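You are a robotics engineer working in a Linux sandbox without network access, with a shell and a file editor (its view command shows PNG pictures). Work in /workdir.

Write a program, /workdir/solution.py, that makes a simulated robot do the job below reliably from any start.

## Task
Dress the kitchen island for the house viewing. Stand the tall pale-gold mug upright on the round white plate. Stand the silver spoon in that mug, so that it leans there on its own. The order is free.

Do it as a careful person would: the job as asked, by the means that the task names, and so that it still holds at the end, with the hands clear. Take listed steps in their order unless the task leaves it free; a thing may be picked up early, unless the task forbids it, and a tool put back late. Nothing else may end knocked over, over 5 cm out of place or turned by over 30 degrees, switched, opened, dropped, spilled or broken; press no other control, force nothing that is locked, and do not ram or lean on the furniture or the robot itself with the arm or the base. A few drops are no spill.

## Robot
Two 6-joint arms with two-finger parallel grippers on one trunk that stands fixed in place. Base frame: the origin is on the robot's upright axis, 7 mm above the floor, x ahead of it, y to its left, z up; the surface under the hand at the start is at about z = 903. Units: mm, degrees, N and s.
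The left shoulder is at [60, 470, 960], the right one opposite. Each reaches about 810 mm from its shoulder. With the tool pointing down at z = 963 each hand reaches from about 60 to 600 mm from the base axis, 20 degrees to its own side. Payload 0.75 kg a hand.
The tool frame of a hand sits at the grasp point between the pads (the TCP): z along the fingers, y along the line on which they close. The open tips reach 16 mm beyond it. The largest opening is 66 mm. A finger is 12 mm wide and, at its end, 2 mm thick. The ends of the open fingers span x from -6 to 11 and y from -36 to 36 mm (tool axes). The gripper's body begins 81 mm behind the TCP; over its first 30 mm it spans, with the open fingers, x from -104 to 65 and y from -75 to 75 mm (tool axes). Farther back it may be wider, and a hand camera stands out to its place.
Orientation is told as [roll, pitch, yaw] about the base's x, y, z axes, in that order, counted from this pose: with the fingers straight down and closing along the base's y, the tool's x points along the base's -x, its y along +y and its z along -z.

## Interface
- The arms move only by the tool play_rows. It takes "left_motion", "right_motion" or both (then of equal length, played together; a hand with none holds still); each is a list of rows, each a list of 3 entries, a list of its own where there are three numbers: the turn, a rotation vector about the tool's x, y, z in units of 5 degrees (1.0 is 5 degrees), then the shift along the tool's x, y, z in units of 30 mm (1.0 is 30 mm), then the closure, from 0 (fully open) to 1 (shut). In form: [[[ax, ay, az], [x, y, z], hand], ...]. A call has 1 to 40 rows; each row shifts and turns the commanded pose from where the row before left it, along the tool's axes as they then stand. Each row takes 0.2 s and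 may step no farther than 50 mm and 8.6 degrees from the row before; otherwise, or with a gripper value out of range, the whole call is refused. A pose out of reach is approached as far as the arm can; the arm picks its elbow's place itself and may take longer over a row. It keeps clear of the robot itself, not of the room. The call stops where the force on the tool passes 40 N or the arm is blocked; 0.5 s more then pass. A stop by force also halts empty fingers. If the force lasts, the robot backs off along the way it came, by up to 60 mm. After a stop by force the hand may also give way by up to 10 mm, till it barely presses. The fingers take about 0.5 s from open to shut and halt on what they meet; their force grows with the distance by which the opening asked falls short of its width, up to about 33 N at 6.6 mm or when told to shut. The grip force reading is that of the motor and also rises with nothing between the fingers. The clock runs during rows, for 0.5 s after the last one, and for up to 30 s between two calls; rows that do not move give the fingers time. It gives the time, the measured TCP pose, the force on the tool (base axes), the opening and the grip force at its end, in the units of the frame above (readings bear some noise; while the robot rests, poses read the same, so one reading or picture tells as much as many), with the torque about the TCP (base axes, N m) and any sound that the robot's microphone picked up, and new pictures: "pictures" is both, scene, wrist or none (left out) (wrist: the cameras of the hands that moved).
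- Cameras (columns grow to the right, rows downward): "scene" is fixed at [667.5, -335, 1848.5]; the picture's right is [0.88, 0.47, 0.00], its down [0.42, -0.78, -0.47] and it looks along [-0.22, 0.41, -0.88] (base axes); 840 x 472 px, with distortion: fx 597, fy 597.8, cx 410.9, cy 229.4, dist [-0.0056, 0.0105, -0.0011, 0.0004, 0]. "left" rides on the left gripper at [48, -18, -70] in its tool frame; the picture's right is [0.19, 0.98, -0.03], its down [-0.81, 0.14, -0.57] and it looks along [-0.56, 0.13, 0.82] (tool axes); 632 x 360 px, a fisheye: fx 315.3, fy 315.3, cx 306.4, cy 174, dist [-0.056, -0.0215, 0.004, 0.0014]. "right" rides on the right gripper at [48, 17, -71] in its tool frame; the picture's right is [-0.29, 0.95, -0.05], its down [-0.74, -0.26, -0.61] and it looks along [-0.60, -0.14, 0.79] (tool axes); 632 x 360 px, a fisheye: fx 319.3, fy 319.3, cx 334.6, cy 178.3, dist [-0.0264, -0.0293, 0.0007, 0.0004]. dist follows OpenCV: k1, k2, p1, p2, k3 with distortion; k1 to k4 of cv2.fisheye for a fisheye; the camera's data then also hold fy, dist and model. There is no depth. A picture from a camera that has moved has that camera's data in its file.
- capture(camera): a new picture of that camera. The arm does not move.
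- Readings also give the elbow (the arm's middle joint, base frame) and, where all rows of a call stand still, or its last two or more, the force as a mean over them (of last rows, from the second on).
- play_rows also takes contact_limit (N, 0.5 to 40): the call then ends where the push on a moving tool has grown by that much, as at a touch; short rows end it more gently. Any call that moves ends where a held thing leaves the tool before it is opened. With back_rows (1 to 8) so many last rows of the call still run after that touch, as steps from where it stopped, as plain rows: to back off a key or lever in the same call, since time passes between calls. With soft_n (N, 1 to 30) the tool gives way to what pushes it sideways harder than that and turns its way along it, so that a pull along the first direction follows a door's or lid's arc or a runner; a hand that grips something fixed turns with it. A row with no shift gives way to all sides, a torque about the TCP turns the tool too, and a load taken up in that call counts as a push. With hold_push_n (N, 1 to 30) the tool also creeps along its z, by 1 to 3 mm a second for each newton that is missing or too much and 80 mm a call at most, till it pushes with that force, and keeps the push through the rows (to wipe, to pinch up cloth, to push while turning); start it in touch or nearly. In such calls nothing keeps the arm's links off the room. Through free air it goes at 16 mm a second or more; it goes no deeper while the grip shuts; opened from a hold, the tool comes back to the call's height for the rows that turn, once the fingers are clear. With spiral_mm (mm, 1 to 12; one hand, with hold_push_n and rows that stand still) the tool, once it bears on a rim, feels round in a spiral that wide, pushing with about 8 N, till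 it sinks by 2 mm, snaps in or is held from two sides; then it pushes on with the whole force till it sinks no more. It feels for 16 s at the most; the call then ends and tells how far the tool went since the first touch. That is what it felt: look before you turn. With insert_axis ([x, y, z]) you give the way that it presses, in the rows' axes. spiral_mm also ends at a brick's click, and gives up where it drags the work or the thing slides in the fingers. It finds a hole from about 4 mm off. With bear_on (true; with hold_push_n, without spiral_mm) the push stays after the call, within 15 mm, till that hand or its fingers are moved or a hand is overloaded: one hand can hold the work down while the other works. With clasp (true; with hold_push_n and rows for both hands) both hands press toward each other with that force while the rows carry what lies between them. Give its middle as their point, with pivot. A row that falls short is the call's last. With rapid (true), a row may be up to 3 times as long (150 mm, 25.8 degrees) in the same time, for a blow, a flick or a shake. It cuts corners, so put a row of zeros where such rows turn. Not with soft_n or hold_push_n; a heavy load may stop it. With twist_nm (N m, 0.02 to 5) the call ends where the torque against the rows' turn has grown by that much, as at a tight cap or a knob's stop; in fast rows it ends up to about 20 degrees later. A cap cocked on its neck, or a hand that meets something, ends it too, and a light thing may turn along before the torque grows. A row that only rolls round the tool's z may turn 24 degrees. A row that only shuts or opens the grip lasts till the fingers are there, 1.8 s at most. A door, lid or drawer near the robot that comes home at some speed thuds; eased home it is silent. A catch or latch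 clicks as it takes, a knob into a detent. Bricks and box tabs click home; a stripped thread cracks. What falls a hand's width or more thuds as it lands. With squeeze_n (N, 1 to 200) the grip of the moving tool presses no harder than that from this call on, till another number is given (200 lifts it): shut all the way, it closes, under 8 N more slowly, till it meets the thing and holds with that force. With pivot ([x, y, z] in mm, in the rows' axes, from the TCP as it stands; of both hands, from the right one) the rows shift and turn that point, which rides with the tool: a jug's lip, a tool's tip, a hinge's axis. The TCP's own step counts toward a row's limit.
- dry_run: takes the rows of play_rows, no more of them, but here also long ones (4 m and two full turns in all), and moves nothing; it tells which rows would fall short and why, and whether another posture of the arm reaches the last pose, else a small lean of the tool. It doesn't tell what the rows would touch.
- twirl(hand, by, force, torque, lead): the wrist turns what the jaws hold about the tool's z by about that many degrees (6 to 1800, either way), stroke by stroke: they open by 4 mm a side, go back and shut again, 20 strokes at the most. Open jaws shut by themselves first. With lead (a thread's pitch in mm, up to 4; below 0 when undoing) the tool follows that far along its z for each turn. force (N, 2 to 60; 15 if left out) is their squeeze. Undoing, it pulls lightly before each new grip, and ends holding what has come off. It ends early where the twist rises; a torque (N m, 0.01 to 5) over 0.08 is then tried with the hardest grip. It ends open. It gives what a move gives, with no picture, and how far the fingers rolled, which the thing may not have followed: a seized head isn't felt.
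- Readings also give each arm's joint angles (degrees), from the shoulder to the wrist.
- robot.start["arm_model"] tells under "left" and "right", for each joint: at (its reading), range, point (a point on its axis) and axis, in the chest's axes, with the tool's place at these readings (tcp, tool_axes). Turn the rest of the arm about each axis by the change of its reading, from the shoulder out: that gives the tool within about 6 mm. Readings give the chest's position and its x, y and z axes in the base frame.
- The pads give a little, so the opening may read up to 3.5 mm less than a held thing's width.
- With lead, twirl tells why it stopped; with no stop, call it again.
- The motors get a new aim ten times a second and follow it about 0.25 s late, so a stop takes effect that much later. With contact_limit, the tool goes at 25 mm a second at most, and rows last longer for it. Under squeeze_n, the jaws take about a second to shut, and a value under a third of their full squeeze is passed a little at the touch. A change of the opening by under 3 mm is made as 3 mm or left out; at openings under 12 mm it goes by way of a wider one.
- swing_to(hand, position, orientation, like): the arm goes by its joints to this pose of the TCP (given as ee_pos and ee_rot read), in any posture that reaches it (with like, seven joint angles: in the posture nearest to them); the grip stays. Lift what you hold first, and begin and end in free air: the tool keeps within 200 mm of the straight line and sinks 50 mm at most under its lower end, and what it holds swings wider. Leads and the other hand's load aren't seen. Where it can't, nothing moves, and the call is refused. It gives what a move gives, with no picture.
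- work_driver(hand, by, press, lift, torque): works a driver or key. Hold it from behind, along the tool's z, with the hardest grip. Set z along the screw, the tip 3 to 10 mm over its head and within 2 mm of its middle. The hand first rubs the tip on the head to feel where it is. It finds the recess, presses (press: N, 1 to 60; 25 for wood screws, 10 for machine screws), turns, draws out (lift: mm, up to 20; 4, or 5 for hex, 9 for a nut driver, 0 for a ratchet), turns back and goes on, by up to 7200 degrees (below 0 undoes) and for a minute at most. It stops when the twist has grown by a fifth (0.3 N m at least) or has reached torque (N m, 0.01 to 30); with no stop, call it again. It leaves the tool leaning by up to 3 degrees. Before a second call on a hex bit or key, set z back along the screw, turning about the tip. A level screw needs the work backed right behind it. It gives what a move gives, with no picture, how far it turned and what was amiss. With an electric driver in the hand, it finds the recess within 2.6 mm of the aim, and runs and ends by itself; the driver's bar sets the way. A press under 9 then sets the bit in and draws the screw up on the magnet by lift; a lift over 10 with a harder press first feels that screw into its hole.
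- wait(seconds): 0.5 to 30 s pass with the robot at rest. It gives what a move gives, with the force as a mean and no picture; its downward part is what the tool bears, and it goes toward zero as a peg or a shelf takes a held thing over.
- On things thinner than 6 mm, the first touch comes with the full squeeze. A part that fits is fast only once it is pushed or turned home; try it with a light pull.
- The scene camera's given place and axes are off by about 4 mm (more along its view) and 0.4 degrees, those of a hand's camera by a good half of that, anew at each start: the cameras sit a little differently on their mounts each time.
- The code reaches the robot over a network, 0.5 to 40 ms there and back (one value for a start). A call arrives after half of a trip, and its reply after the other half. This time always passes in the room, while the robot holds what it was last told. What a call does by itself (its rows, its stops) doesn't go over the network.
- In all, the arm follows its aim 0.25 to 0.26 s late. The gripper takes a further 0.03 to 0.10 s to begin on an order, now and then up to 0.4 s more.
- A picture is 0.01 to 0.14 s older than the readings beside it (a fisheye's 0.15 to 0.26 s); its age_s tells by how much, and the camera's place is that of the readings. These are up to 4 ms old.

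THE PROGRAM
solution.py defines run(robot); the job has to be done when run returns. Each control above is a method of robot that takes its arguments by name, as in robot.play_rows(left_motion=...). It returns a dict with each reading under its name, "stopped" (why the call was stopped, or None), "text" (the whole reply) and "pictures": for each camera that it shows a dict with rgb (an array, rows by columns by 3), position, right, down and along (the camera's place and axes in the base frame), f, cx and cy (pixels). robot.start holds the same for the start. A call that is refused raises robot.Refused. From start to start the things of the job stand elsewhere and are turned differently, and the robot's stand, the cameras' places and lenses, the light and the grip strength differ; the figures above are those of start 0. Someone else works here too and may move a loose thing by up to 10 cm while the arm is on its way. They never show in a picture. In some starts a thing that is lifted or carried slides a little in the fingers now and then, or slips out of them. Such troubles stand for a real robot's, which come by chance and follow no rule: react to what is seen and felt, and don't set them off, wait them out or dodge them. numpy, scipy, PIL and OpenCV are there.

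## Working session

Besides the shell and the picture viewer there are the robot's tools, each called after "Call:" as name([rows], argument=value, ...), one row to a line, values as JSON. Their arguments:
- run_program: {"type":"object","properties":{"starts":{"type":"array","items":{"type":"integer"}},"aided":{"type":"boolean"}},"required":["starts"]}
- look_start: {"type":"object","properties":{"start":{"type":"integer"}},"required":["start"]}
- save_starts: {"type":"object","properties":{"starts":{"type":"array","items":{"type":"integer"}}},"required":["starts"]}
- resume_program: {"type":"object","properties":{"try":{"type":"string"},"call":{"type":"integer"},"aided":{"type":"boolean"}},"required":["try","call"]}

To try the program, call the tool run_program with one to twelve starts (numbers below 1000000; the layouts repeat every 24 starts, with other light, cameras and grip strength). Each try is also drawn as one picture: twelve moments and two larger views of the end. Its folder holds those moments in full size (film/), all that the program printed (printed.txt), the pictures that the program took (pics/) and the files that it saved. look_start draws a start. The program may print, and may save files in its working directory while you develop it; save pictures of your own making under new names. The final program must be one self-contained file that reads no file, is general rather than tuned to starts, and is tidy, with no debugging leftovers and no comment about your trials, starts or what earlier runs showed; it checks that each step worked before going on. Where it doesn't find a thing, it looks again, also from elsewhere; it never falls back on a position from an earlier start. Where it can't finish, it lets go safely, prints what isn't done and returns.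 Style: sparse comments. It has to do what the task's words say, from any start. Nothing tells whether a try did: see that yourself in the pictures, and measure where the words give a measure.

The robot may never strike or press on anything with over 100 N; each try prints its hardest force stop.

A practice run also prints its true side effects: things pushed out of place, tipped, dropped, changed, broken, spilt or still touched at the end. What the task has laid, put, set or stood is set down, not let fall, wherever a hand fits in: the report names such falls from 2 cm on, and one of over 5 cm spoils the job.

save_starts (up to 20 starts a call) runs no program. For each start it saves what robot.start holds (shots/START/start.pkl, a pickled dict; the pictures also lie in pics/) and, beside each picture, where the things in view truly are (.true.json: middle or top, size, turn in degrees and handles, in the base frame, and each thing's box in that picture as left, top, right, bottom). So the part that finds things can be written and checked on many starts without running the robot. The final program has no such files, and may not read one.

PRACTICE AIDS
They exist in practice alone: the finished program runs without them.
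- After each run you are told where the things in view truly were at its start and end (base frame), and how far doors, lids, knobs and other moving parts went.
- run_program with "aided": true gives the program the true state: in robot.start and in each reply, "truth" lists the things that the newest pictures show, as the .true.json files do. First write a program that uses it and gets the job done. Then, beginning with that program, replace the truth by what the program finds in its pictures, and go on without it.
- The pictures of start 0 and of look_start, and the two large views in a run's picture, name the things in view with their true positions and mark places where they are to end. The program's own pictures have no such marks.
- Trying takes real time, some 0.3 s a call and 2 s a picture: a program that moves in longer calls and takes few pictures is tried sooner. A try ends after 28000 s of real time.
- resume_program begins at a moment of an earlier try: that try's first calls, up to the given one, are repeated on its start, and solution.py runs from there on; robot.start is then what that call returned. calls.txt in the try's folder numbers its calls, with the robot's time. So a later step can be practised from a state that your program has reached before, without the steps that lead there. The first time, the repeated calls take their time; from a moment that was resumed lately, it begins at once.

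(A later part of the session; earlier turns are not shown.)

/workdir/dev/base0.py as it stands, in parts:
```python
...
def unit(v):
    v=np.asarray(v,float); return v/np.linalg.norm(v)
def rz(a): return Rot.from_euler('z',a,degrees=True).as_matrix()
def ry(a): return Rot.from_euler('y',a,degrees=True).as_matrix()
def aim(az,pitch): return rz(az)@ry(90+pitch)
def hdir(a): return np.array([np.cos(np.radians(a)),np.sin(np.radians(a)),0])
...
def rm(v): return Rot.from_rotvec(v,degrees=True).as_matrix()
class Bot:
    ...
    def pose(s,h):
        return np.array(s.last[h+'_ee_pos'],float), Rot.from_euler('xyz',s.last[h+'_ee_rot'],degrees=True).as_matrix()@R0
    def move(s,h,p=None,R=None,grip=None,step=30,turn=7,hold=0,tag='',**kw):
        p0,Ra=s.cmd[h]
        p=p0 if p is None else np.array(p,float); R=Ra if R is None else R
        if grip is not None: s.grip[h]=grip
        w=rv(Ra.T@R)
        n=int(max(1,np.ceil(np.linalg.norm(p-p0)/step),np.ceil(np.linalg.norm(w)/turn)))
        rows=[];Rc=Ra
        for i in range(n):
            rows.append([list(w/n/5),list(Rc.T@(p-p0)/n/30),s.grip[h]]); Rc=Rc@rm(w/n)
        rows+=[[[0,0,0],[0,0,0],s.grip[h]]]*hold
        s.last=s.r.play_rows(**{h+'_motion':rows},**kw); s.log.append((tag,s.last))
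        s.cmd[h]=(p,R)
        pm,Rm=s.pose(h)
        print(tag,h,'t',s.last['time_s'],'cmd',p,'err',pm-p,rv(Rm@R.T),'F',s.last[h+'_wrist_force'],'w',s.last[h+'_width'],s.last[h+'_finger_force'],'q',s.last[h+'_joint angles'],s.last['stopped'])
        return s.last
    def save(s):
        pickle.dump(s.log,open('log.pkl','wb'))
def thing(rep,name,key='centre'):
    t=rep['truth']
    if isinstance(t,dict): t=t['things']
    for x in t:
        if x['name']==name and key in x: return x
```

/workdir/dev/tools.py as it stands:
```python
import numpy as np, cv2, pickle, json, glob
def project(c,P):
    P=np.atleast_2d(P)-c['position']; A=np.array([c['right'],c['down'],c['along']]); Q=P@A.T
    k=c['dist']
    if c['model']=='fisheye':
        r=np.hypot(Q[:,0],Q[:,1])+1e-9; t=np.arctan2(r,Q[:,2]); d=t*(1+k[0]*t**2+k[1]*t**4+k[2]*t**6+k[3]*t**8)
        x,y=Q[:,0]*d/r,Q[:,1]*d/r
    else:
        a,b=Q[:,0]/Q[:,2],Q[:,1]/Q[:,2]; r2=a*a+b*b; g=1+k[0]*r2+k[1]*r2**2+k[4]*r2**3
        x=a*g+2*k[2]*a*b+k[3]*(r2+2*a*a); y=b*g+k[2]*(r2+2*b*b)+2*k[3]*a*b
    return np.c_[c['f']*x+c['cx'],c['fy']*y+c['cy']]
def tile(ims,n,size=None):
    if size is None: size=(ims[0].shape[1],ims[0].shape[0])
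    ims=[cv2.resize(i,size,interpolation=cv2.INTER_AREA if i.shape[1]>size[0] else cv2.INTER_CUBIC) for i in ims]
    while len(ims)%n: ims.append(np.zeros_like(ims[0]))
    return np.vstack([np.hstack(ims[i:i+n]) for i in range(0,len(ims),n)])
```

View /workdir/pics/a.png

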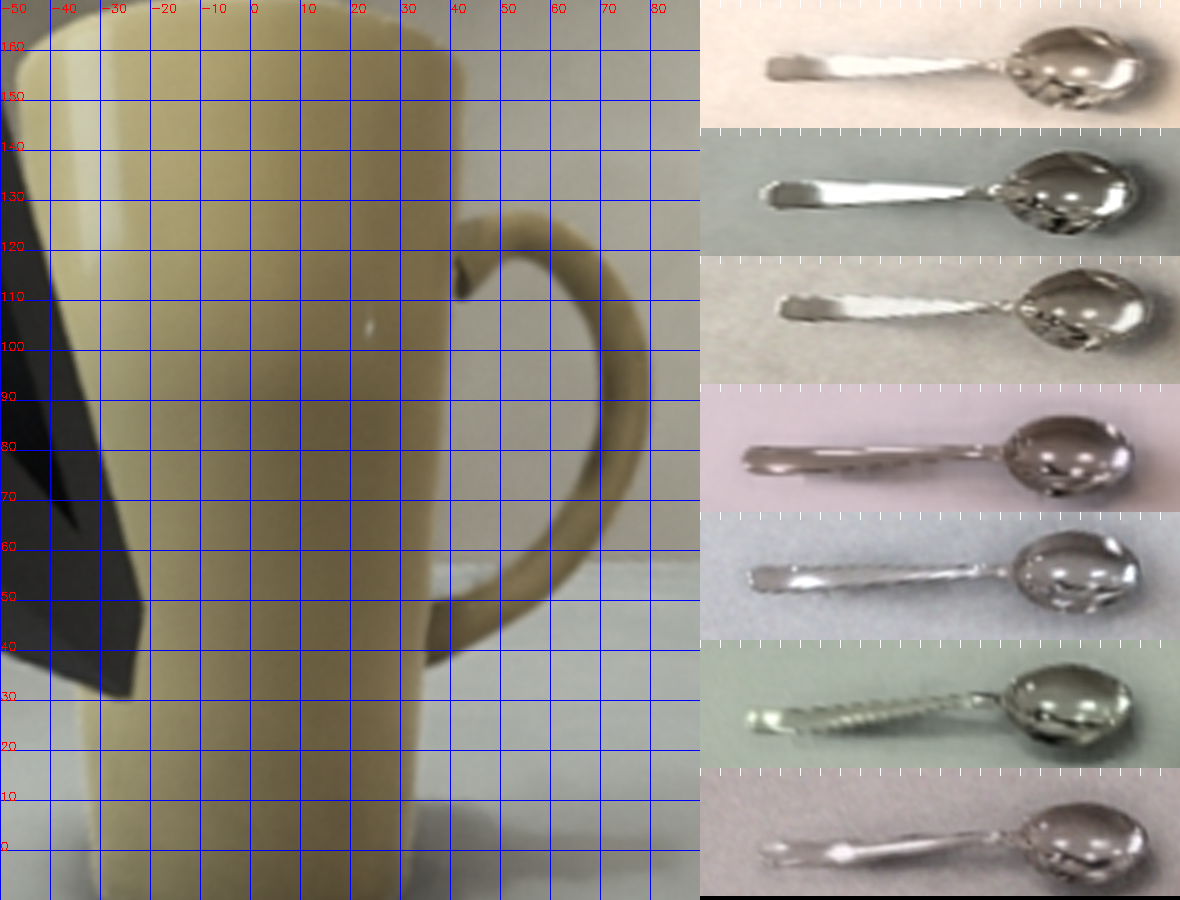

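```bash
cd /workdir && cat >> dev/base0.py <<'EOF'
def ik(h,p,R):
    S=np.array([60,470 if h=='left' else -470,960.]); w=p-200*R[:,2]-S
    a=np.degrees(np.arctan2(w[1],w[0])); D=np.linalg.norm(w); U,F=305.94,300.
    q2=np.degrees(np.arccos(w[2]/D)-np.arccos(np.clip((U*U+D*D-F*F)/(2*U*D),-1,1)))-11.31
    q3=np.degrees(np.arccos(np.clip((D*D-U*U-F*F)/(2*U*F),-1,1)))+11.31
    e=Rot.from_matrix((rz(a)@ry(q2+q3)).T@R).as_euler('ZYZ',degrees=True)
    q=np.r_[a,q2,q3,e]
    return q*([-1,1,1,-1,1,-1] if h=='left' else 1)
EOF
sed -i "s/'q',s.last\[h+'_joint angles'\]/'dq',np.delete(s.last[h+'_joint angles'],2)-ik(h,p,R),'mv',ik(h,p,R)-ik(h,p0,Ra)/" dev/base0.py
cat > dev/e3.py <<'EOF'
def run(robot):
    b=Bot(robot)
    def T():
        m=thing(b.last,'latte mug'); print('    mug',m['centre'],m['yaw'],m['tilt'],m['handles'], 'tcp',b.last['left_ee_pos'])
    m=thing(robot.start,'latte mug'); sp=thing(robot.start,'spoon'); pl=thing(robot.start,'side plate','top')
    d=hdir(m['yaw']); ax=np.array(m['centre'])-d*(m['size'][0]-m['size'][1])/2; ax[2]=m['foot_top_z'][0]; k=m['size'][2]/154
    R=aim(m['yaw']+180,42)
    g=ax+k*(d*44+[0,0,52])-16*R[:,2]
    b.move('left',g-R[:,2]*140,R,hold=2,pictures='both',tag='far')
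    b.move('left',g-R[:,2]*70,R,hold=2,pictures='wrist',tag='near')
    b.move('left',g,R,hold=2,step=10,pictures='wrist',tag='at');T()
    b.move('left',grip=1,hold=4,pictures='wrist',tag='shut');T()
    b.move('left',g+[0,0,60],step=10,hold=2,pictures='both',tag='lift');T()
    b.move('left',hold=20,pictures='scene',tag='wait');T()
    for az,xy in ((-60,(560,250)),(-20,(760,250))):
        Q=rz(az-(m['yaw']+180)); 
        p=np.array([xy[0],xy[1],ax[2]+60])+Q@(g-ax)
        b.move('left',p,Q@R,step=15,turn=4,hold=2,pictures='both',tag='carry');T()
    for i in range(7):
        p=p-[0,0,10]
        b.move('left',p,step=5,hold=2,tag='down');T()
    b.move('left',grip=0,hold=4,tag='open');T()
    b.move('left',p-(Q@R)[:,2]*80,pictures='both',tag='back');T()
    b.save()
EOF
cat dev/base0.py dev/e3.py > solution.py
```

```text
(no output)
```

Call:
run_program(starts=[19], aided=true)

```text
start 19: the program ran to its end; ended at 34 s after 17 calls; force stops 0; side effects: gold mug tipped; picture: runs/005_start19/film.png
truly, at the start (base frame, mm): latte mug middle [501.0, 146.0, 988.0], turned 88.0 degrees; side plate top [657.0, -130.0, 917.0], turned -21.0 degrees; spoon middle [488.0, -241.0, 920.0], turned 88.0 degrees; side plate middle [657.0, -130.0, 921.0], turned -21.0 degrees
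truly, at the end (base frame, mm): latte mug middle [662.0, 303.0, 940.0], turned 25.0 degrees; side plate top [657.0, -130.0, 917.0], turned -21.0 degrees; spoon middle [488.0, -241.0, 920.0], turned 88.0 degrees; gold mug top [615.0, 358.0, 941.0], turned 25.0 degrees; side plate middle [657.0, -130.0, 921.0], turned -21.0 degrees
[4.1, 1.0, 5.5] w 0.0 16.0 dq [ -7.5 -22.7  35.7  38.1   4.  -58.3] mv [ 0.  -0.   1.9  0.1 -1.9 -0.2] None
    mug [642.0, 297.0, 940.0] 32.0 85 [[696.0, 310.0, 918.0]] tcp [574.3, 292.5, 1027.4]
down left t 24.0 cmd [ 707.5  269.1 1013.7] err [-134.    23.7    6.5] [  1.1  -0.  -30.1] F [1.2, 0.9, 6.4] w 0.0 15.5 dq [ -7.5 -22.7  35.4  39.3   4.5 -59.8] mv [ 0.   0.1  1.8  0.2 -1.8 -0.2] None
    mug [642.0, 297.0, 940.0] 32.0 85 [[696.0, 310.0, 918.0]] tcp [573.5, 292.8, 1020.2]
down left t 25.4 cmd [ 707.5  269.1 1003.7] err [-134.9   23.5    5.8] [  1.    0.  -30.2] F [2.5, 0.6, 5.9] w 0.0 15.7 dq [ -7.5 -22.5  35.1  40.5   5.1 -61.6] mv [ 0.   0.2  1.6  0.2 -1.8 -0.2] None
    mug [642.0, 297.0, 940.0] 32.0 85 [[696.0, 310.0, 918.0]] tcp [572.6, 292.6, 1009.5]
down left t 26.7 cmd [707.5 269.1 993.7] err [-134.6   23.4    6.8] [  1.1  -0.  -30.2] F [2.3, -0.3, 6.0] w 0.0 15.1 dq [ -7.6 -22.1  34.6  41.6   5.7 -63.2] mv [ 0.   0.2  1.5  0.2 -1.7 -0.2] None
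    mug [642.0, 297.0, 940.0] 32.0 85 [[696.0, 310.0, 918.0]] tcp [572.9, 292.5, 1000.5]
down left t 28.0 cmd [707.5 269.1 983.7] err [-134.2   23.4    6.5] [  1.1  -0.  -30.2] F [3.6, -0.4, 6.2] w 0.0 16.1 dq [ -7.6 -21.7  34.4  42.9   6.2 -64.9] mv [ 0.   0.3  1.4  0.2 -1.7 -0.2] None
    mug [642.0, 297.0, 940.0] 32.0 85 [[696.0, 310.0, 918.0]] tcp [573.3, 292.5, 990.2]
down left t 29.3 cmd [707.5 269.1 973.7] err [-133.8   23.5    6.6] [  1.    0.  -30.3] F [1.9, -1.6, 6.3] w 0.0 15.8 dq [ -7.6 -21.3  33.9  44.1   6.7 -66.5] mv [ 0.   0.4  1.3  0.2 -1.6 -0.2] None
    mug [642.0, 297.0, 940.0] 32.0 85 [[696.0, 310.0, 918.0]] tcp [573.7, 292.6, 980.3]
down left t 30.7 cmd [707.5 269.1 963.7] err [-133.6   23.5    7. ] [  1.   -0.1 -30.2] F [2.3, -0.1, 6.0] w 0.0 15.9 dq [ -7.6 -21.   33.7  45.6   7.2 -68.2] mv [ 0.   0.4  1.2  0.2 -1.6 -0.3] None
    mug [642.0, 297.0, 940.0] 32.0 85 [[696.0, 310.0, 918.0]] tcp [573.9, 292.6, 970.7]
open left t 32.6 cmd [707.5 269.1 963.7] err [-134.5   20.8    7.1] [  0.9  -0.3 -30.6] F [0.8, -0.9, 7.4] w 65.7 0.0 dq [ -7.3 -21.   33.9  46.1   7.1 -68.8] mv [0. 0. 0. 0. 0. 0.] None
    mug [661.0, 303.0, 940.0] 25.0 85 [[716.0, 310.0, 918.0]] tcp [573.0, 289.9, 970.8]
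back left t 33.7 cmd [ 651.6  289.4 1017.2] err [-112.3   47.   -10.1] [  0.7   1.2 -30. ] F [15.6, -1.2, -1.7] w 66.0 0.0 dq [-12.7 -14.9  23.7  42.3  14.6 -66.6] mv [ -0.4 -15.1  15.3   0.7  -0.2  -0.9] None
    mug [662.0, 303.0, 940.0] 25.0 85 [[716.0, 310.0, 918.0]] tcp [539.3, 336.4, 1007.1]
```

```bash
cd /workdir && head -17 runs/005_start19/printed.txt
```

```text
far left t 4.1 cmd [ 505.9  286.8 1067.4] err [-0.8  1.6 -3.3] [1.4 0.2 0.5] F [-17.5, 1.4, -5.2] w 66.0 0.1 dq [ 0.2 -0.3  0.4 -1.4 -0.5  0.6] mv [ 45.1  15.5  -2.   48.2 -15.9 -51. ] None
near left t 5.7 cmd [ 504.1  234.9 1020.5] err [-0.4  2.5  0.2] [ 1.3 -0.4  0.1] F [2.4, 1.7, 7.0] w 66.0 0.1 dq [ 0.1 -0.3 -0.2 -1.4 -0.1  0.4] mv [  6.5   2.4   5.3   1.2 -10.   -1.6] None
at left t 8.0 cmd [502.3 182.9 973.7] err [-0.1  2.9 -1.4] [ 1.3 -0.3 -0.1] F [-1.9, 2.0, 3.2] w 66.0 0.0 dq [ 0.1 -0.1 -0.2 -1.6 -0.   0.7] mv [ 6.3  4.6  2.   2.1 -8.8 -1.2] None
    mug [501.0, 146.0, 988.0] 88.0 0 [[504.0, 203.0, 1005.0]] tcp [502.2, 185.8, 972.3]
shut left t 10.0 cmd [502.3 182.9 973.7] err [ 0.2  2.8 -1.8] [ 1.2 -0.2 -0.1] F [-3.7, 2.4, 3.7] w 15.3 22.1 dq [ 0.1  0.  -0.2 -1.4 -0.   0.5] mv [0. 0. 0. 0. 0. 0.] None
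    mug [501.0, 146.0, 988.0] 89.0 0 [[502.0, 203.0, 1005.0]] tcp [502.5, 185.7, 971.9]
lift left t 12.3 cmd [ 502.3  182.9 1033.7] err [  1.6   0.6 -28.8] [2.  2.5 0.2] F [2.1, -1.5, -10.1] w 14.8 21.9 dq [ 0.3  2.6  0.6 -1.2 -0.6  0.3] mv [ 0.  -2.9 -7.2 -2.9  6.5  8.2] None
    mug [501.0, 135.0, 1000.0] 84.0 34 [[506.0, 174.0, 1045.0]] tcp [503.9, 183.5, 1004.9]
wait left t 17.1 cmd [ 502.3  182.9 1033.7] err [  1.6   0.5 -28.7] [2.  2.5 0.2] F [2.1, -1.7, -9.3] w 14.8 22.5 dq [ 0.3  2.6  0.6 -1.2 -0.6  0.3] mv [0. 0. 0. 0. 0. 0.] None
    mug [501.0, 135.0, 1000.0] 84.0 34 [[506.0, 174.0, 1045.0]] tcp [503.9, 183.4, 1005.0]
carry left t 19.6 cmd [ 532.1  298.4 1033.7] err [  0.5  -1.2 -21.8] [ 1.5  2.6 -0.7] F [19.7, -2.0, -3.2] w 14.2 21.8 dq [ 0.4  2.5 -0.3 -1.6  0.4  0.6] mv [-11.1 -13.1  19.4  -0.2 -19.5   9.9] None
    mug [545.0, 260.0, 968.0] 49.0 87 [[557.0, 250.0, 1025.0]] tcp [532.6, 297.2, 1011.9]
carry left t 21.3 cmd [ 707.5  269.1 1033.7] err [-133.6   23.5   -3.5] [  0.9   0.8 -30.1] F [2.0, 0.3, -0.6] w 0.0 16.2 dq [ -7.5 -22.7  36.9  37.6   3.  -57.3] mv [ 10.3  27.5 -43.5 -44.6 -10.2  71.2] stopped in row 4 (left hand): the held thing left the tool; the commanded pose is now the measured one
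    mug [642.0, 297.0, 940.0] 32.0 85 [[696.0, 310.0, 918.0]] tcp [573.9, 292.6, 1030.2]
down left t 22.7 cmd [ 707.5  269.1 1023.7] err [-133.2   23.4    3.7] [  1.    0.3 -30.2] F [4.1, 1.0, 5.5] w 0.0 16.0 dq [ -7.5 -22.7  35.7  38.1   4.  -58.3] mv [ 0.  -0.   1.9  0.1 -1.9 -0.2] None
    mug [642.0, 297.0, 940.0] 32.0 85 [[696.0, 310.0, 918.0]] tcp [574.3, 292.5, 1027.4]
down left t 24.0 cmd [ 707.5  269.1 1013.7] err [-134.    23.7    6.5] [  1.1  -0.  -30.1] F [1.2, 0.9, 6.4] w 0.0 15.5 dq [ -7.5 -22.7  35.4  39.3   4.5 -59.8] mv [ 0.   0.1  1.8  0.2 -1.8 -0.2] None
```

```bash
cd /workdir && python3 -c "
import sys;sys.path.insert(0,'dev')
from tools import *
L=pickle.load(open('runs/005_start19/log.pkl','rb'))
ims=[]
for tag,r in L[1:8]:
    for h in ('left','right'):
        if h in r['pictures'] and tag in ('at','shut','lift','carry'):
            ims.append(r['pictures'][h]['rgb'][:,:,::-1].copy())
cv2.imwrite('pics/a.png',tile(ims,2))
"
```

```text
(no output)
```

View /workdir/pics/a.png

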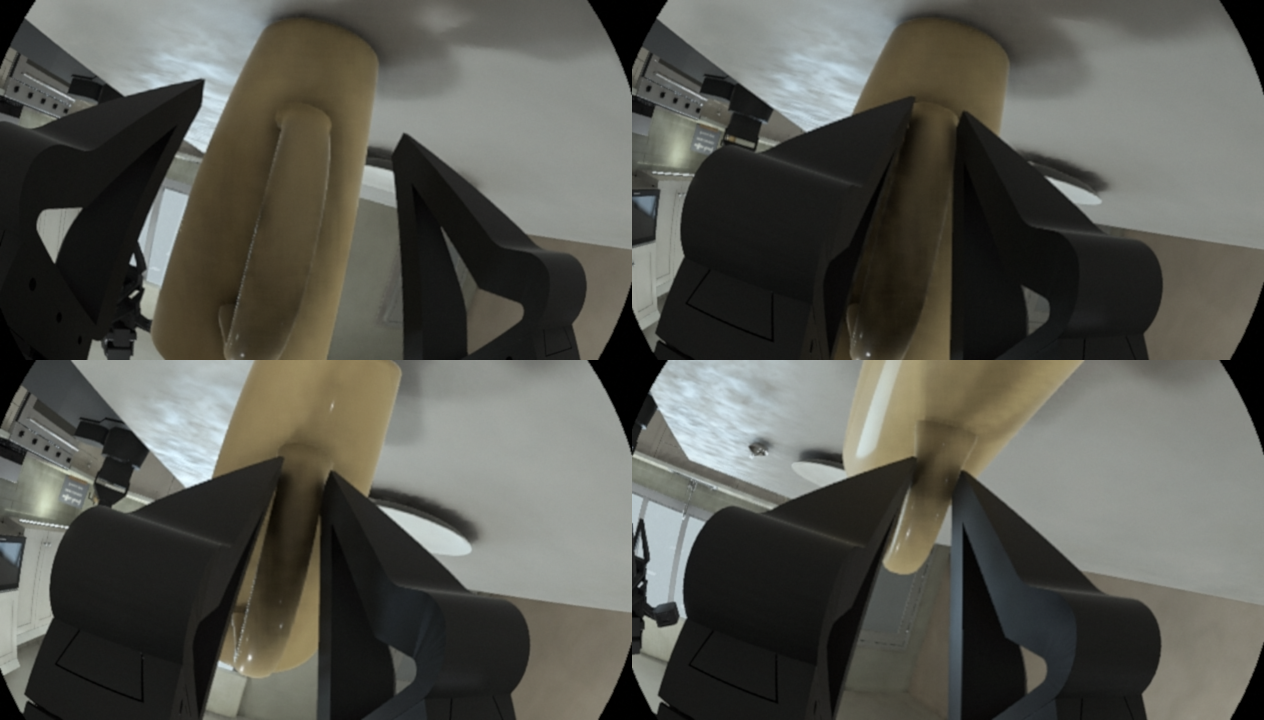

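View /workdir/runs/005_start19/film.png

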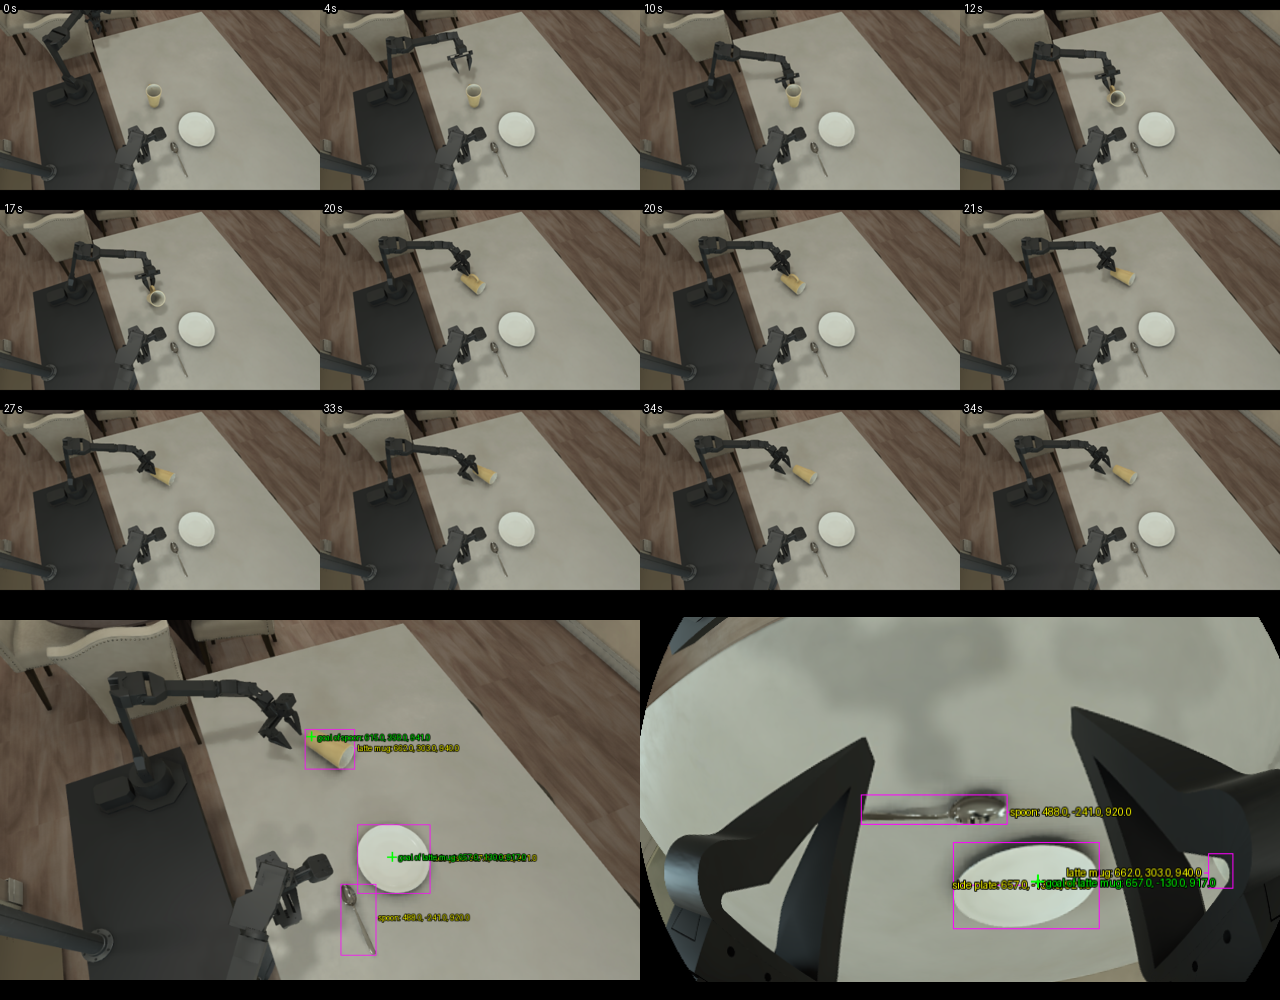

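```bash
cd /workdir && python3 - <<'EOF'
s=open('dev/base0.py').read()
s=s.replace("        s.cmd[h]=(p,R)\n","        s.cmd[h]=(p,R) if not s.last['stopped'] else s.pose(h)\n")
s=s.replace("        print(tag,h","        if tag: print(tag,h")
s=s.replace("    def save(s):","""    def settle(s,h,p,R,n=4,**kw):
        for i in range(n):
            pm,Rm=s.pose(h); pc,Rc=s.cmd[h]
            if np.linalg.norm(p-pm)<2.5: break
            s.move(h,pc+(p-pm),R@Rm.T@Rc,step=10,turn=3,hold=1)
        return s.move(h,**kw)
    def save(s):""")
open('dev/base0.py','w').write(s)
EOF
cat > dev/e4.py <<'EOF'
def run(robot):
    b=Bot(robot)
    def T():
        m=thing(b.last,'latte mug'); print('    mug',m['centre'],m['yaw'],m['tilt'],m['handles'], 'tcp',b.last['left_ee_pos'],b.last['left_width'],b.last['left_finger_force'],b.last['left_wrist_force'],b.last['left_wrist_torque'],b.log[-1][0])
    for pitch,depth in ((60,28),(45,24),(38,22),(30,19)):
        m=thing(b.last,'latte mug')
        if m['tilt']>5: break
        print('    mug pitch',pitch)
        d=hdir(m['yaw']); ax=np.array(m['centre'])-d*(m['size'][0]-m['size'][1])/2; ax[2]=m['foot_top_z'][1]; r=m['size'][1]/2
        az=-25
        R=aim(az,pitch); 
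        s=(depth+8*np.cos(np.radians(pitch)))/np.tan(np.radians(pitch))
        tip=ax+hdir(az-90)*(r-6)+hdir(az)*s/2-[0,0,depth]
        R=rm(hdir(az)*5)@R
        g=tip-16*R[:,2]
        u=unit(-R[:,2]+[0,0,1.5])
        b.move('left',g+u*100,R,hold=2,grip=.4,pictures='wrist',tag='far')
        b.move('left',g+u*45,R,hold=2,pictures='wrist',tag='near')
        b.move('left',g,R,hold=2,step=10);b.settle('left',g,R,pictures='wrist',tag='at');T()
        b.move('left',grip=1,hold=4,pictures='wrist',tag='shut');T()
        b.settle('left',g+[0,0,40],R,hold=2,pictures='both',tag='lift');T()
        b.move('left',hold=20,tag='wait');T()
        p=b.cmd['left'][0]
        b.move('left',p+[60,60,0],step=15,tag='carry');T()
        b.move('left',p,step=15,tag='carry');T()
        b.move('left',g+[0,0,15],step=6,hold=2,tag='down');T()
        b.move('left',g-[0,0,3],R,step=6,hold=2,tag='down');T()
        b.move('left',grip=.4,hold=4,tag='open');T()
        b.move('left',g+u*100,pictures='scene',tag='back');T()
    b.save()
EOF
cat dev/base0.py dev/e4.py > solution.py
```

```text
(no output)
```

Call:
run_program(starts=[19], aided=true)

```text
start 19: the program ran to its end; ended at 33 s after 19 calls; force stops 1, the hardest at 40 N; side effects: gold mug tipped; picture: runs/006_start19/film.png
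truly, at the start (base frame, mm): latte mug middle [501.0, 146.0, 988.0], turned 88.0 degrees; side plate top [657.0, -130.0, 917.0], turned -21.0 degrees; spoon middle [488.0, -241.0, 920.0], turned 88.0 degrees; side plate middle [657.0, -130.0, 921.0], turned -21.0 degrees
truly, at the end (base frame, mm): latte mug middle [405.0, 185.0, 940.0], turned 77.0 degrees; side plate top [657.0, -130.0, 917.0], turned -21.0 degrees; spoon middle [488.0, -241.0, 920.0], turned 88.0 degrees; gold mug top [469.0, 151.0, 941.0], turned 77.0 degrees; side plate middle [657.0, -130.0, 921.0], turned -21.0 degrees
0 17.5 [-11.2, 11.1, -5.2] [-0.04, 0.0, -0.01] lift
wait left t 23.9 cmd [ 486.6   90.6 1085.2] err [-1.6  1.4  5.7] [-0.7 -0.6  0.2] F [-11.3, 11.0, -4.7] w 0.0 17.6 dq [ 0.  -0.9  0.7 -0.1 -0.5  0.3] mv [0. 0. 0. 0. 0. 0.] None
    mug [500.0, 139.0, 988.0] 90.0 0 [[500.0, 196.0, 1005.0]] tcp [485.0, 92.0, 1090.9] 0.0 17.6 [-11.3, 11.0, -4.7] [-0.11, 0.02, -0.03] wait
carry left t 25.6 cmd [ 546.6  150.6 1085.2] err [-2.3 -0.2  4.6] [-0.6 -0.4  0.1] F [-18.7, 14.4, -12.3] w 0.0 17.5 dq [ 0.1 -0.6  0.4  0.1 -0.4  0.3] mv [-10.    1.4  -2.3   4.6  -1.3 -10.1] None
    mug [500.0, 139.0, 988.0] 90.0 0 [[500.0, 196.0, 1005.0]] tcp [544.3, 150.4, 1089.8] 0.0 17.5 [-18.7, 14.4, -12.3] [-0.09, -0.27, -0.03] carry
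carry left t 27.4 cmd [ 486.6   90.6 1085.2] err [ 3.3  1.1 12.8] [-1.2 -1.8  0. ] F [2.0, -1.0, 7.3] w 0.0 17.8 dq [-0.2 -0.6 -0.6 -0.4 -0.9  0. ] mv [10.  -1.4  2.3 -4.6  1.3 10.1] None
    mug [477.0, 116.0, 997.0] 91.0 23 [[472.0, 167.0, 1028.0]] tcp [489.9, 91.7, 1098.0] 0.0 17.8 [2.0, -1.0, 7.3] [-0.31, -0.23, -0.13] carry
down left t 29.1 cmd [ 485.3   91.9 1065.8] err [ 2.2  2.6 32.2] [-2.5 -3.4  0.1] F [11.4, -12.7, 26.3] w 0.0 17.2 dq [-0.2 -2.1 -1.3 -0.7 -0.6 -0.1] mv [ 0.  -1.3  5.9 -0.4 -4.4  1.3] None
    mug [476.0, 118.0, 997.0] 90.0 23 [[471.0, 169.0, 1027.0]] tcp [487.5, 94.5, 1098.0] 0.0 17.2 [11.4, -12.7, 26.3] [0.28, 0.44, 0.09] down
down left t 30.4 cmd [ 485.3   91.9 1047.8] err [ 3.5  3.6 50.7] [-3.3 -4.9  0.3] F [-9.3, 9.3, -7.3] w 0.0 17.5 dq [-0.1 -3.  -3.  -1.2  0.3 -0.1] mv [ 0.  -0.9  5.2 -0.6 -4.8  1.5] stopped in row 5 (left hand): the force on the tool passed its limit at 40 N (the readings are from after the stop); the commanded pose is now the measured one
    mug [473.0, 124.0, 996.0] 90.0 22 [[468.0, 177.0, 1022.0]] tcp [488.8, 95.5, 1098.5] 0.0 17.5 [-9.3, 9.3, -7.3] [-0.15, -0.27, -0.07] down
open left t 32.1 cmd [ 488.8   95.5 1098.5] err [0. 0. 0.] [0. 0. 0.] F [-4.7, 3.9, -1.7] w 40.0 0.0 dq [-0.   0.2 -0.3  0.1  0.2 -0.1] mv [0. 0. 0. 0. 0. 0.] None
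    mug [405.0, 185.0, 940.0] 77.0 85 [[401.0, 240.0, 918.0]] tcp [488.8, 95.5, 1098.5] 40.0 0.0 [-4.7, 3.9, -1.7] [0.13, 0.11, 0.05] open
back left t 33.1 cmd [ 465.2   97.8 1148.6] err [  4.6  -3.1 -18.9] [1.1 1.1 0.1] F [1.2, -0.8, -7.8] w 40.0 0.1 dq [-0.2  1.5  0.9  0.2 -0.8  0.1] mv [ 2.  -1.6 -7.3 -0.2  9.1 -0.9] None
    mug [405.0, 185.0, 940.0] 77.0 85 [[401.0, 240.0, 918.0]] tcp [469.8, 94.7, 1129.7] 40.0 0.1 [1.2, -0.8, -7.8] [-0.35, -0.18, -0.09] back
```

```bash
cd /workdir && grep "   mug" runs/006_start19/printed.txt | sed 's/\.0\b//g'
```

```text
    mug pitch 60
    mug [501, 146, 988] 88 0 [[504, 203, 1005]] tcp [485.3, 92.6, 1051.6] 40 0 [4.5, -4.4, -4.6] [0.01, 0.11, -0.01] at
    mug [501, 151, 988] 92 3 [[498, 209, 1002]] tcp [485, 91.5, 1053.8] 6.8 21.8 [12.6, -13.3, 1.9] [0.08, 0.24, 0.08] shut
    mug [500, 139, 988] 90 0 [[500, 196, 1005]] tcp [485, 92, 1090.9] 0 17.5 [-11.2, 11.1, -5.2] [-0.04, 0, -0.01] lift
    mug [500, 139, 988] 90 0 [[500, 196, 1005]] tcp [485, 92, 1090.9] 0 17.6 [-11.3, 11, -4.7] [-0.11, 0.02, -0.03] wait
    mug [500, 139, 988] 90 0 [[500, 196, 1005]] tcp [544.3, 150.4, 1089.8] 0 17.5 [-18.7, 14.4, -12.3] [-0.09, -0.27, -0.03] carry
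    mug [477, 116, 997] 91 23 [[472, 167, 1028]] tcp [489.9, 91.7, 1098] 0 17.8 [2, -1, 7.3] [-0.31, -0.23, -0.13] carry
    mug [476, 118, 997] 90 23 [[471, 169, 1027]] tcp [487.5, 94.5, 1098] 0 17.2 [11.4, -12.7, 26.3] [0.28, 0.44, 0.09] down
    mug [473, 124, 996] 90 22 [[468, 177, 1022]] tcp [488.8, 95.5, 1098.5] 0 17.5 [-9.3, 9.3, -7.3] [-0.15, -0.27, -0.07] down
    mug [405, 185, 940] 77 85 [[401, 240, 918]] tcp [488.8, 95.5, 1098.5] 40 0 [-4.7, 3.9, -1.7] [0.13, 0.11, 0.05] open
    mug [405, 185, 940] 77 85 [[401, 240, 918]] tcp [469.8, 94.7, 1129.7] 40 0.1 [1.2, -0.8, -7.8] [-0.35, -0.18, -0.09] back
```

```bash
cd /workdir && grep -v "   mug" runs/006_start19/printed.txt | head -5;  python3 -c "
import sys;sys.path.insert(0,'dev')
from tools import *
from base0 import *
L=pickle.load(open('runs/006_start19/log.pkl','rb'))
ims=[]
for tag,r in L[1:14]:
    m=thing(r,'latte mug'); print(tag,r['left_ee_pos'],r['left_width'],m['centre'],m['tilt'],r['stopped'])
    for h in ('left','right'):
        if h in r['pictures'] and tag in ('far','near','at','shut'):
            ims.append(r['pictures'][h]['rgb'][:,:,::-1].copy())
cv2.imwrite('pics/a.png',tile(ims,2))
"
```

```text
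far left t 5.2 cmd [ 465.2   97.8 1148.6] err [-1.4 -1.6 -7.3] [ 1.  -0.   0.1] F [-15.7, 19.7, -15.0] w 40.0 0.1 dq [ 0.5  0.1  1.4 -0.9 -0.5  0.4] mv [ 88.8  22.8 -37.  -15.4 -14.4  59.7] None
near left t 6.5 cmd [ 476.3   94.5 1094.8] err [ -0.2  -5.6 -24.6] [ 2.6  1.3 -0.2] F [16.9, -18.8, 9.6] w 40.0 0.1 dq [ 0.7  2.4  0.3 -0.9  0.2  0.3] mv [ -0.7  -2.   14.1  -0.2 -11.8   2.6] None
at left t 12.3 cmd [ 484.6   96.  1081.1] err [  0.7  -3.4 -29.5] [ 3.1  1.8 -0. ] F [4.5, -4.4, -4.6] w 40.0 0.0 dq [ 0.5  2.9  0.2 -1.   0.5  0.3] mv [0. 0. 0. 0. 0. 0.] None
shut left t 14.1 cmd [ 484.6   96.  1081.1] err [  0.4  -4.5 -27.3] [2.8 1.4 0.1] F [12.6, -13.3, 1.9] w 6.8 21.8 dq [ 0.7  2.7  0.2 -1.2  0.3  0.7] mv [0. 0. 0. 0. 0. 0.] None
lift left t 19.1 cmd [ 486.6   90.6 1085.2] err [-1.6  1.4  5.7] [-0.7 -0.6  0.2] F [-11.2, 11.1, -5.2] w 0.0 17.5 dq [ 0.  -0.9  0.7 -0.1 -0.5  0.3] mv [0. 0. 0. 0. 0. 0.] None
far [463.8, 96.2, 1141.3] 40.0 [501.0, 146.0, 988.0] 0 None
near [476.1, 88.9, 1070.2] 40.0 [501.0, 146.0, 988.0] 0 None
 [485.0, 88.6, 1037.3] 40.0 [501.0, 146.0, 988.0] 0 None
 [486.6, 91.1, 1037.4] 40.0 [501.0, 146.0, 988.0] 0 None
 [485.0, 91.7, 1047.4] 40.0 [501.0, 146.0, 988.0] 0 None
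 [485.3, 92.6, 1051.5] 40.0 [501.0, 146.0, 988.0] 0 None
at [485.3, 92.6, 1051.6] 40.0 [501.0, 146.0, 988.0] 0 None
shut [485.0, 91.5, 1053.8] 6.8 [501.0, 151.0, 988.0] 3 None
 [482.3, 94.6, 1108.2] 0.0 [500.0, 139.0, 988.0] 0 stopped in row 5 (left hand): the held thing left the tool; the commanded pose is now the measured one
 [484.0, 93.1, 1096.4] 0.0 [500.0, 139.0, 988.0] 0 None
 [485.0, 92.0, 1090.9] 0.0 [500.0, 139.0, 988.0] 0 None
lift [485.0, 92.0, 1090.9] 0.0 [500.0, 139.0, 988.0] 0 None
wait [485.0, 92.0, 1090.9] 0.0 [500.0, 139.0, 988.0] 0 None
```

View /workdir/pics/a.png

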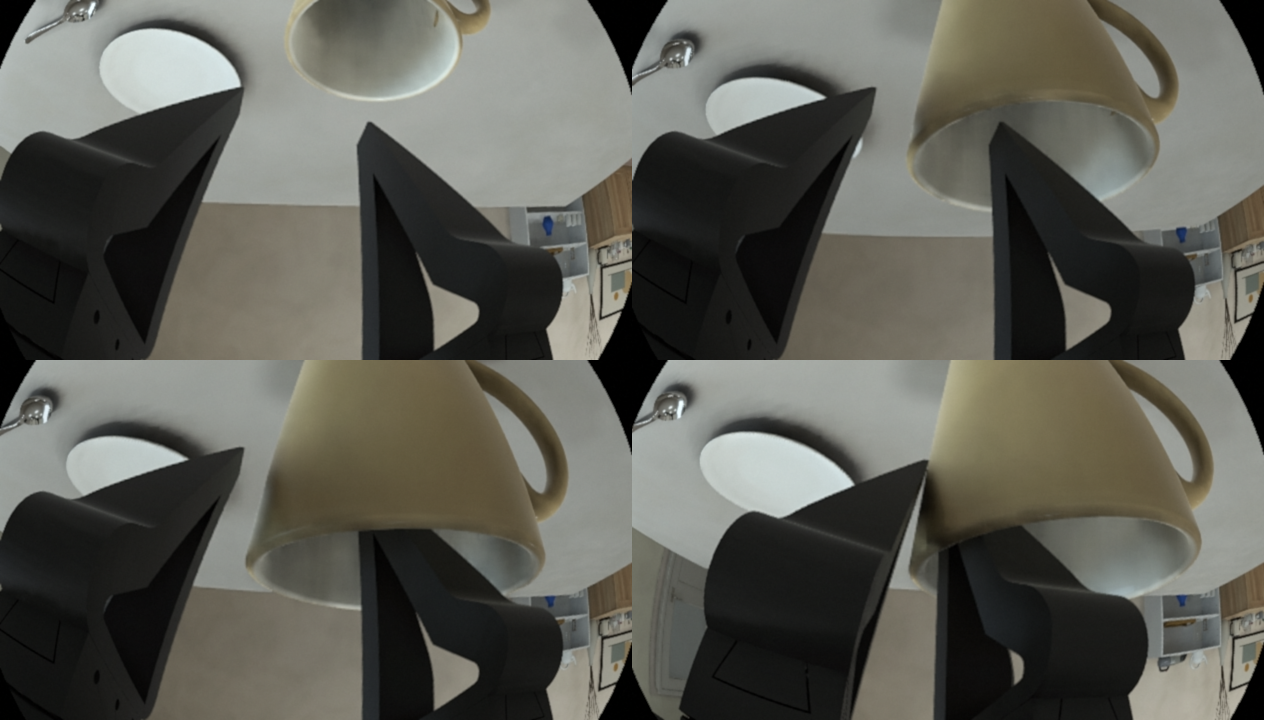

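```bash
cd /workdir && python3 - <<'EOF'
s=open('dev/e4.py').read()
s=s.replace("        b.settle('left',g+[0,0,40],R,hold=2,pictures='both',tag='lift');T()\n","""        for i in range(3):
            b.move('left',b.cmd['left'][0]+[0,0,15],step=5,tag='lift',**({'pictures':'both'} if i==2 else {}));T()
        if b.last['left_width']<1: break
""")
open('dev/e4.py','w').write(s)
EOF
cat dev/base0.py dev/e4.py | sed "s/if tag: print(tag,h/if 0: print(tag,h/" > solution.py
```

```text
(no output)
```

Call:
run_program(starts=[0,18], aided=true)

```text
start 0: the program ran to its end; ended at 118 s after 74 calls; force stops 1, the hardest at 40 N; side effects: none; picture: runs/007_start0/film.png
truly, at the start (base frame, mm): latte mug middle [504.0, 277.0, 981.0], turned 91.0 degrees; side plate top [704.0, 94.0, 909.0], turned -82.0 degrees; spoon middle [507.0, -110.0, 912.0], turned 91.0 degrees
truly, at the end (base frame, mm): latte mug middle [575.0, 294.0, 982.0], turned 85.0 degrees; side plate top [704.0, 94.0, 909.0], turned -82.0 degrees; spoon middle [507.0, -110.0, 912.0], turned 91.0 degrees; gold mug top [573.0, 260.0, 916.0], turned 85.0 degrees; side plate middle [704.0, 94.0, 913.0], turned -82.0 degrees
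, 284.2, 1059.5] 8.9 33.2 [-15.1, 5.9, -9.8] [-0.25, -0.31, 0.04] carry
    mug [523.0, 289.0, 984.0] 100.0 5 [[511.0, 346.0, 1004.0]] tcp [507.5, 224.6, 1053.4] 8.5 33.3 [14.6, -7.2, 1.3] [-0.08, -0.28, -0.13] carry
    mug [520.0, 289.0, 984.0] 100.0 5 [[508.0, 346.0, 1003.0]] tcp [504.1, 225.1, 1053.5] 8.5 33.7 [14.5, -7.1, 6.2] [0.18, 0.06, 0.05] down
    mug [522.0, 287.0, 985.0] 99.0 10 [[510.0, 344.0, 1003.0]] tcp [498.6, 223.0, 1053.5] 8.5 32.6 [0.6, -4.4, 16.8] [0.97, 1.44, 0.51] down
    mug [525.0, 293.0, 984.0] 99.0 8 [[514.0, 351.0, 997.0]] tcp [498.3, 222.8, 1054.0] 39.5 0.3 [0.7, -0.3, -0.7] [-0.06, -0.16, -0.12] open
    mug [536.0, 290.0, 981.0] 98.0 0 [[528.0, 348.0, 998.0]] tcp [469.6, 235.2, 1120.9] 39.5 0.0 [1.0, 0.6, -7.5] [-0.06, -0.25, -0.04] back
    mug pitch 30
    mug [537.0, 290.0, 982.0] 98.0 0 [[529.0, 348.0, 998.0]] tcp [530.4, 232.6, 1063.0] 39.6 0.1 [1.8, -4.6, 8.2] [0.51, 0.41, 0.17] at
    mug [537.0, 292.0, 982.0] 102.0 2 [[524.0, 350.0, 997.0]] tcp [529.5, 231.5, 1063.6] 12.9 33.1 [-4.7, -0.6, 6.5] [0.4, 0.33, -0.05] shut
    mug [539.0, 292.0, 982.0] 97.0 1 [[533.0, 350.0, 997.0]] tcp [527.5, 230.4, 1064.1] 9.7 32.9 [-7.7, 5.1, -3.5] [-0.25, -0.26, -0.14] lift
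    mug [539.0, 292.0, 982.0] 95.0 3 [[535.0, 351.0, 996.0]] tcp [528.0, 232.6, 1066.4] 9.2 32.9 [-7.7, 5.3, -8.7] [-0.22, -0.25, -0.11] lift
    mug [553.0, 280.0, 984.0] 86.0 10 [[557.0, 341.0, 991.0]] tcp [529.3, 231.5, 1074.6] 6.7 33.0 [-3.9, 1.7, -12.1] [-0.26, -0.23, -0.11] lift
    mug [553.0, 281.0, 984.0] 86.0 10 [[557.0, 341.0, 991.0]] tcp [529.3, 231.5, 1074.6] 6.6 32.3 [-3.3, 2.3, -12.5] [-0.27, -0.21, -0.12] wait
    mug [611.0, 334.0, 995.0] 85.0 11 [[616.0, 395.0, 1001.0]] tcp [585.9, 290.8, 1085.6] 6.5 32.7 [-18.2, 2.4, -9.7] [-0.14, -0.29, 0.06] carry
    mug [561.0, 284.0, 985.0] 86.0 8 [[565.0, 344.0, 995.0]] tcp [535.2, 231.3, 1073.9] 6.2 32.5 [17.2, -8.3, -3.6] [-0.33, -0.14, -0.1] carry
    mug [561.0, 284.0, 983.0] 85.0 9 [[564.0, 344.0, 994.0]] tcp [530.1, 230.4, 1069.4] 6.0 32.7 [4.6, -7.5, 9.6] [0.51, 1.16, 0.43] down
    mug [563.0, 285.0, 983.0] 85.0 10 [[565.0, 344.0, 995.0]] tcp [528.3, 229.7, 1067.8] 5.9 32.9 [-2.2, -5.6, 16.8] [0.78, 1.48, 0.57] down
    mug [562.0, 287.0, 983.0] 84.0 12 [[565.0, 347.0, 993.0]] tcp [528.4, 230.8, 1057.2] 39.8 0.0 [-3.8, -0.6, 4.5] [0.03, -0.12, -0.13] open
    mug [575.0, 294.0, 982.0] 85.0 13 [[581.0, 354.0, 985.0]] tcp [494.7, 247.5, 1125.9] 39.9 0.1 [1.8, -0.6, -8.1] [-0.11, -0.24, -0.08] back

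start 18: the program ran to its end; ended at 18 s after 12 calls; force stops 2, the hardest at 40 N; side effects: gold mug tipped; picture: runs/007_start18/film.png
truly, at the start (base frame, mm): latte mug middle [528.0, 58.0, 975.0], turned 86.0 degrees; side plate top [678.0, -226.0, 911.0], turned -61.0 degrees; spoon middle [502.0, -327.0, 913.0], turned 86.0 degrees; gold mug top [526.0, 42.0, 911.0], turned 86.0 degrees
truly, at the end (base frame, mm): latte mug middle [593.0, 119.0, 931.0], turned 139.0 degrees; side plate top [678.0, -226.0, 911.0], turned -61.0 degrees; spoon middle [502.0, -327.0, 913.0], turned 86.0 degrees; gold mug top [565.0, 60.0, 932.0], turned 139.0 degrees; side plate middle [678.0, -226.0, 915.0], turned -61.0 degrees
    mug pitch 60
    mug [593.0, 119.0, 931.0] 139.0 85 [[567.0, 162.0, 911.0]] tcp [511.6, 13.7, 1034.3] 39.9 0.1 [-5.2, 5.5, 1.0] [-0.33, -0.27, -0.1] at
    mug [593.0, 119.0, 931.0] 139.0 85 [[567.0, 162.0, 911.0]] tcp [511.7, 13.8, 1034.3] 0.0 16.9 [-2.7, 5.4, 0.9] [-0.17, -0.09, -0.1] shut
    mug [593.0, 119.0, 931.0] 139.0 85 [[567.0, 162.0, 911.0]] tcp [510.1, 14.3, 1031.3] 0.0 17.2 [5.7, -5.0, 3.6] [0.13, 0.22, -0.01] lift
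    mug [593.0, 119.0, 931.0] 139.0 85 [[567.0, 162.0, 911.0]] tcp [509.4, 14.6, 1034.6] 0.0 17.7 [0.6, 1.1, -0.1] [-0.34, -0.17, -0.1] lift
    mug [593.0, 119.0, 931.0] 139.0 85 [[567.0, 162.0, 911.0]] tcp [508.7, 15.7, 1026.5] 0.0 17.3 [7.7, -8.6, 0.9] [0.22, 0.33, 0.08] lift
```

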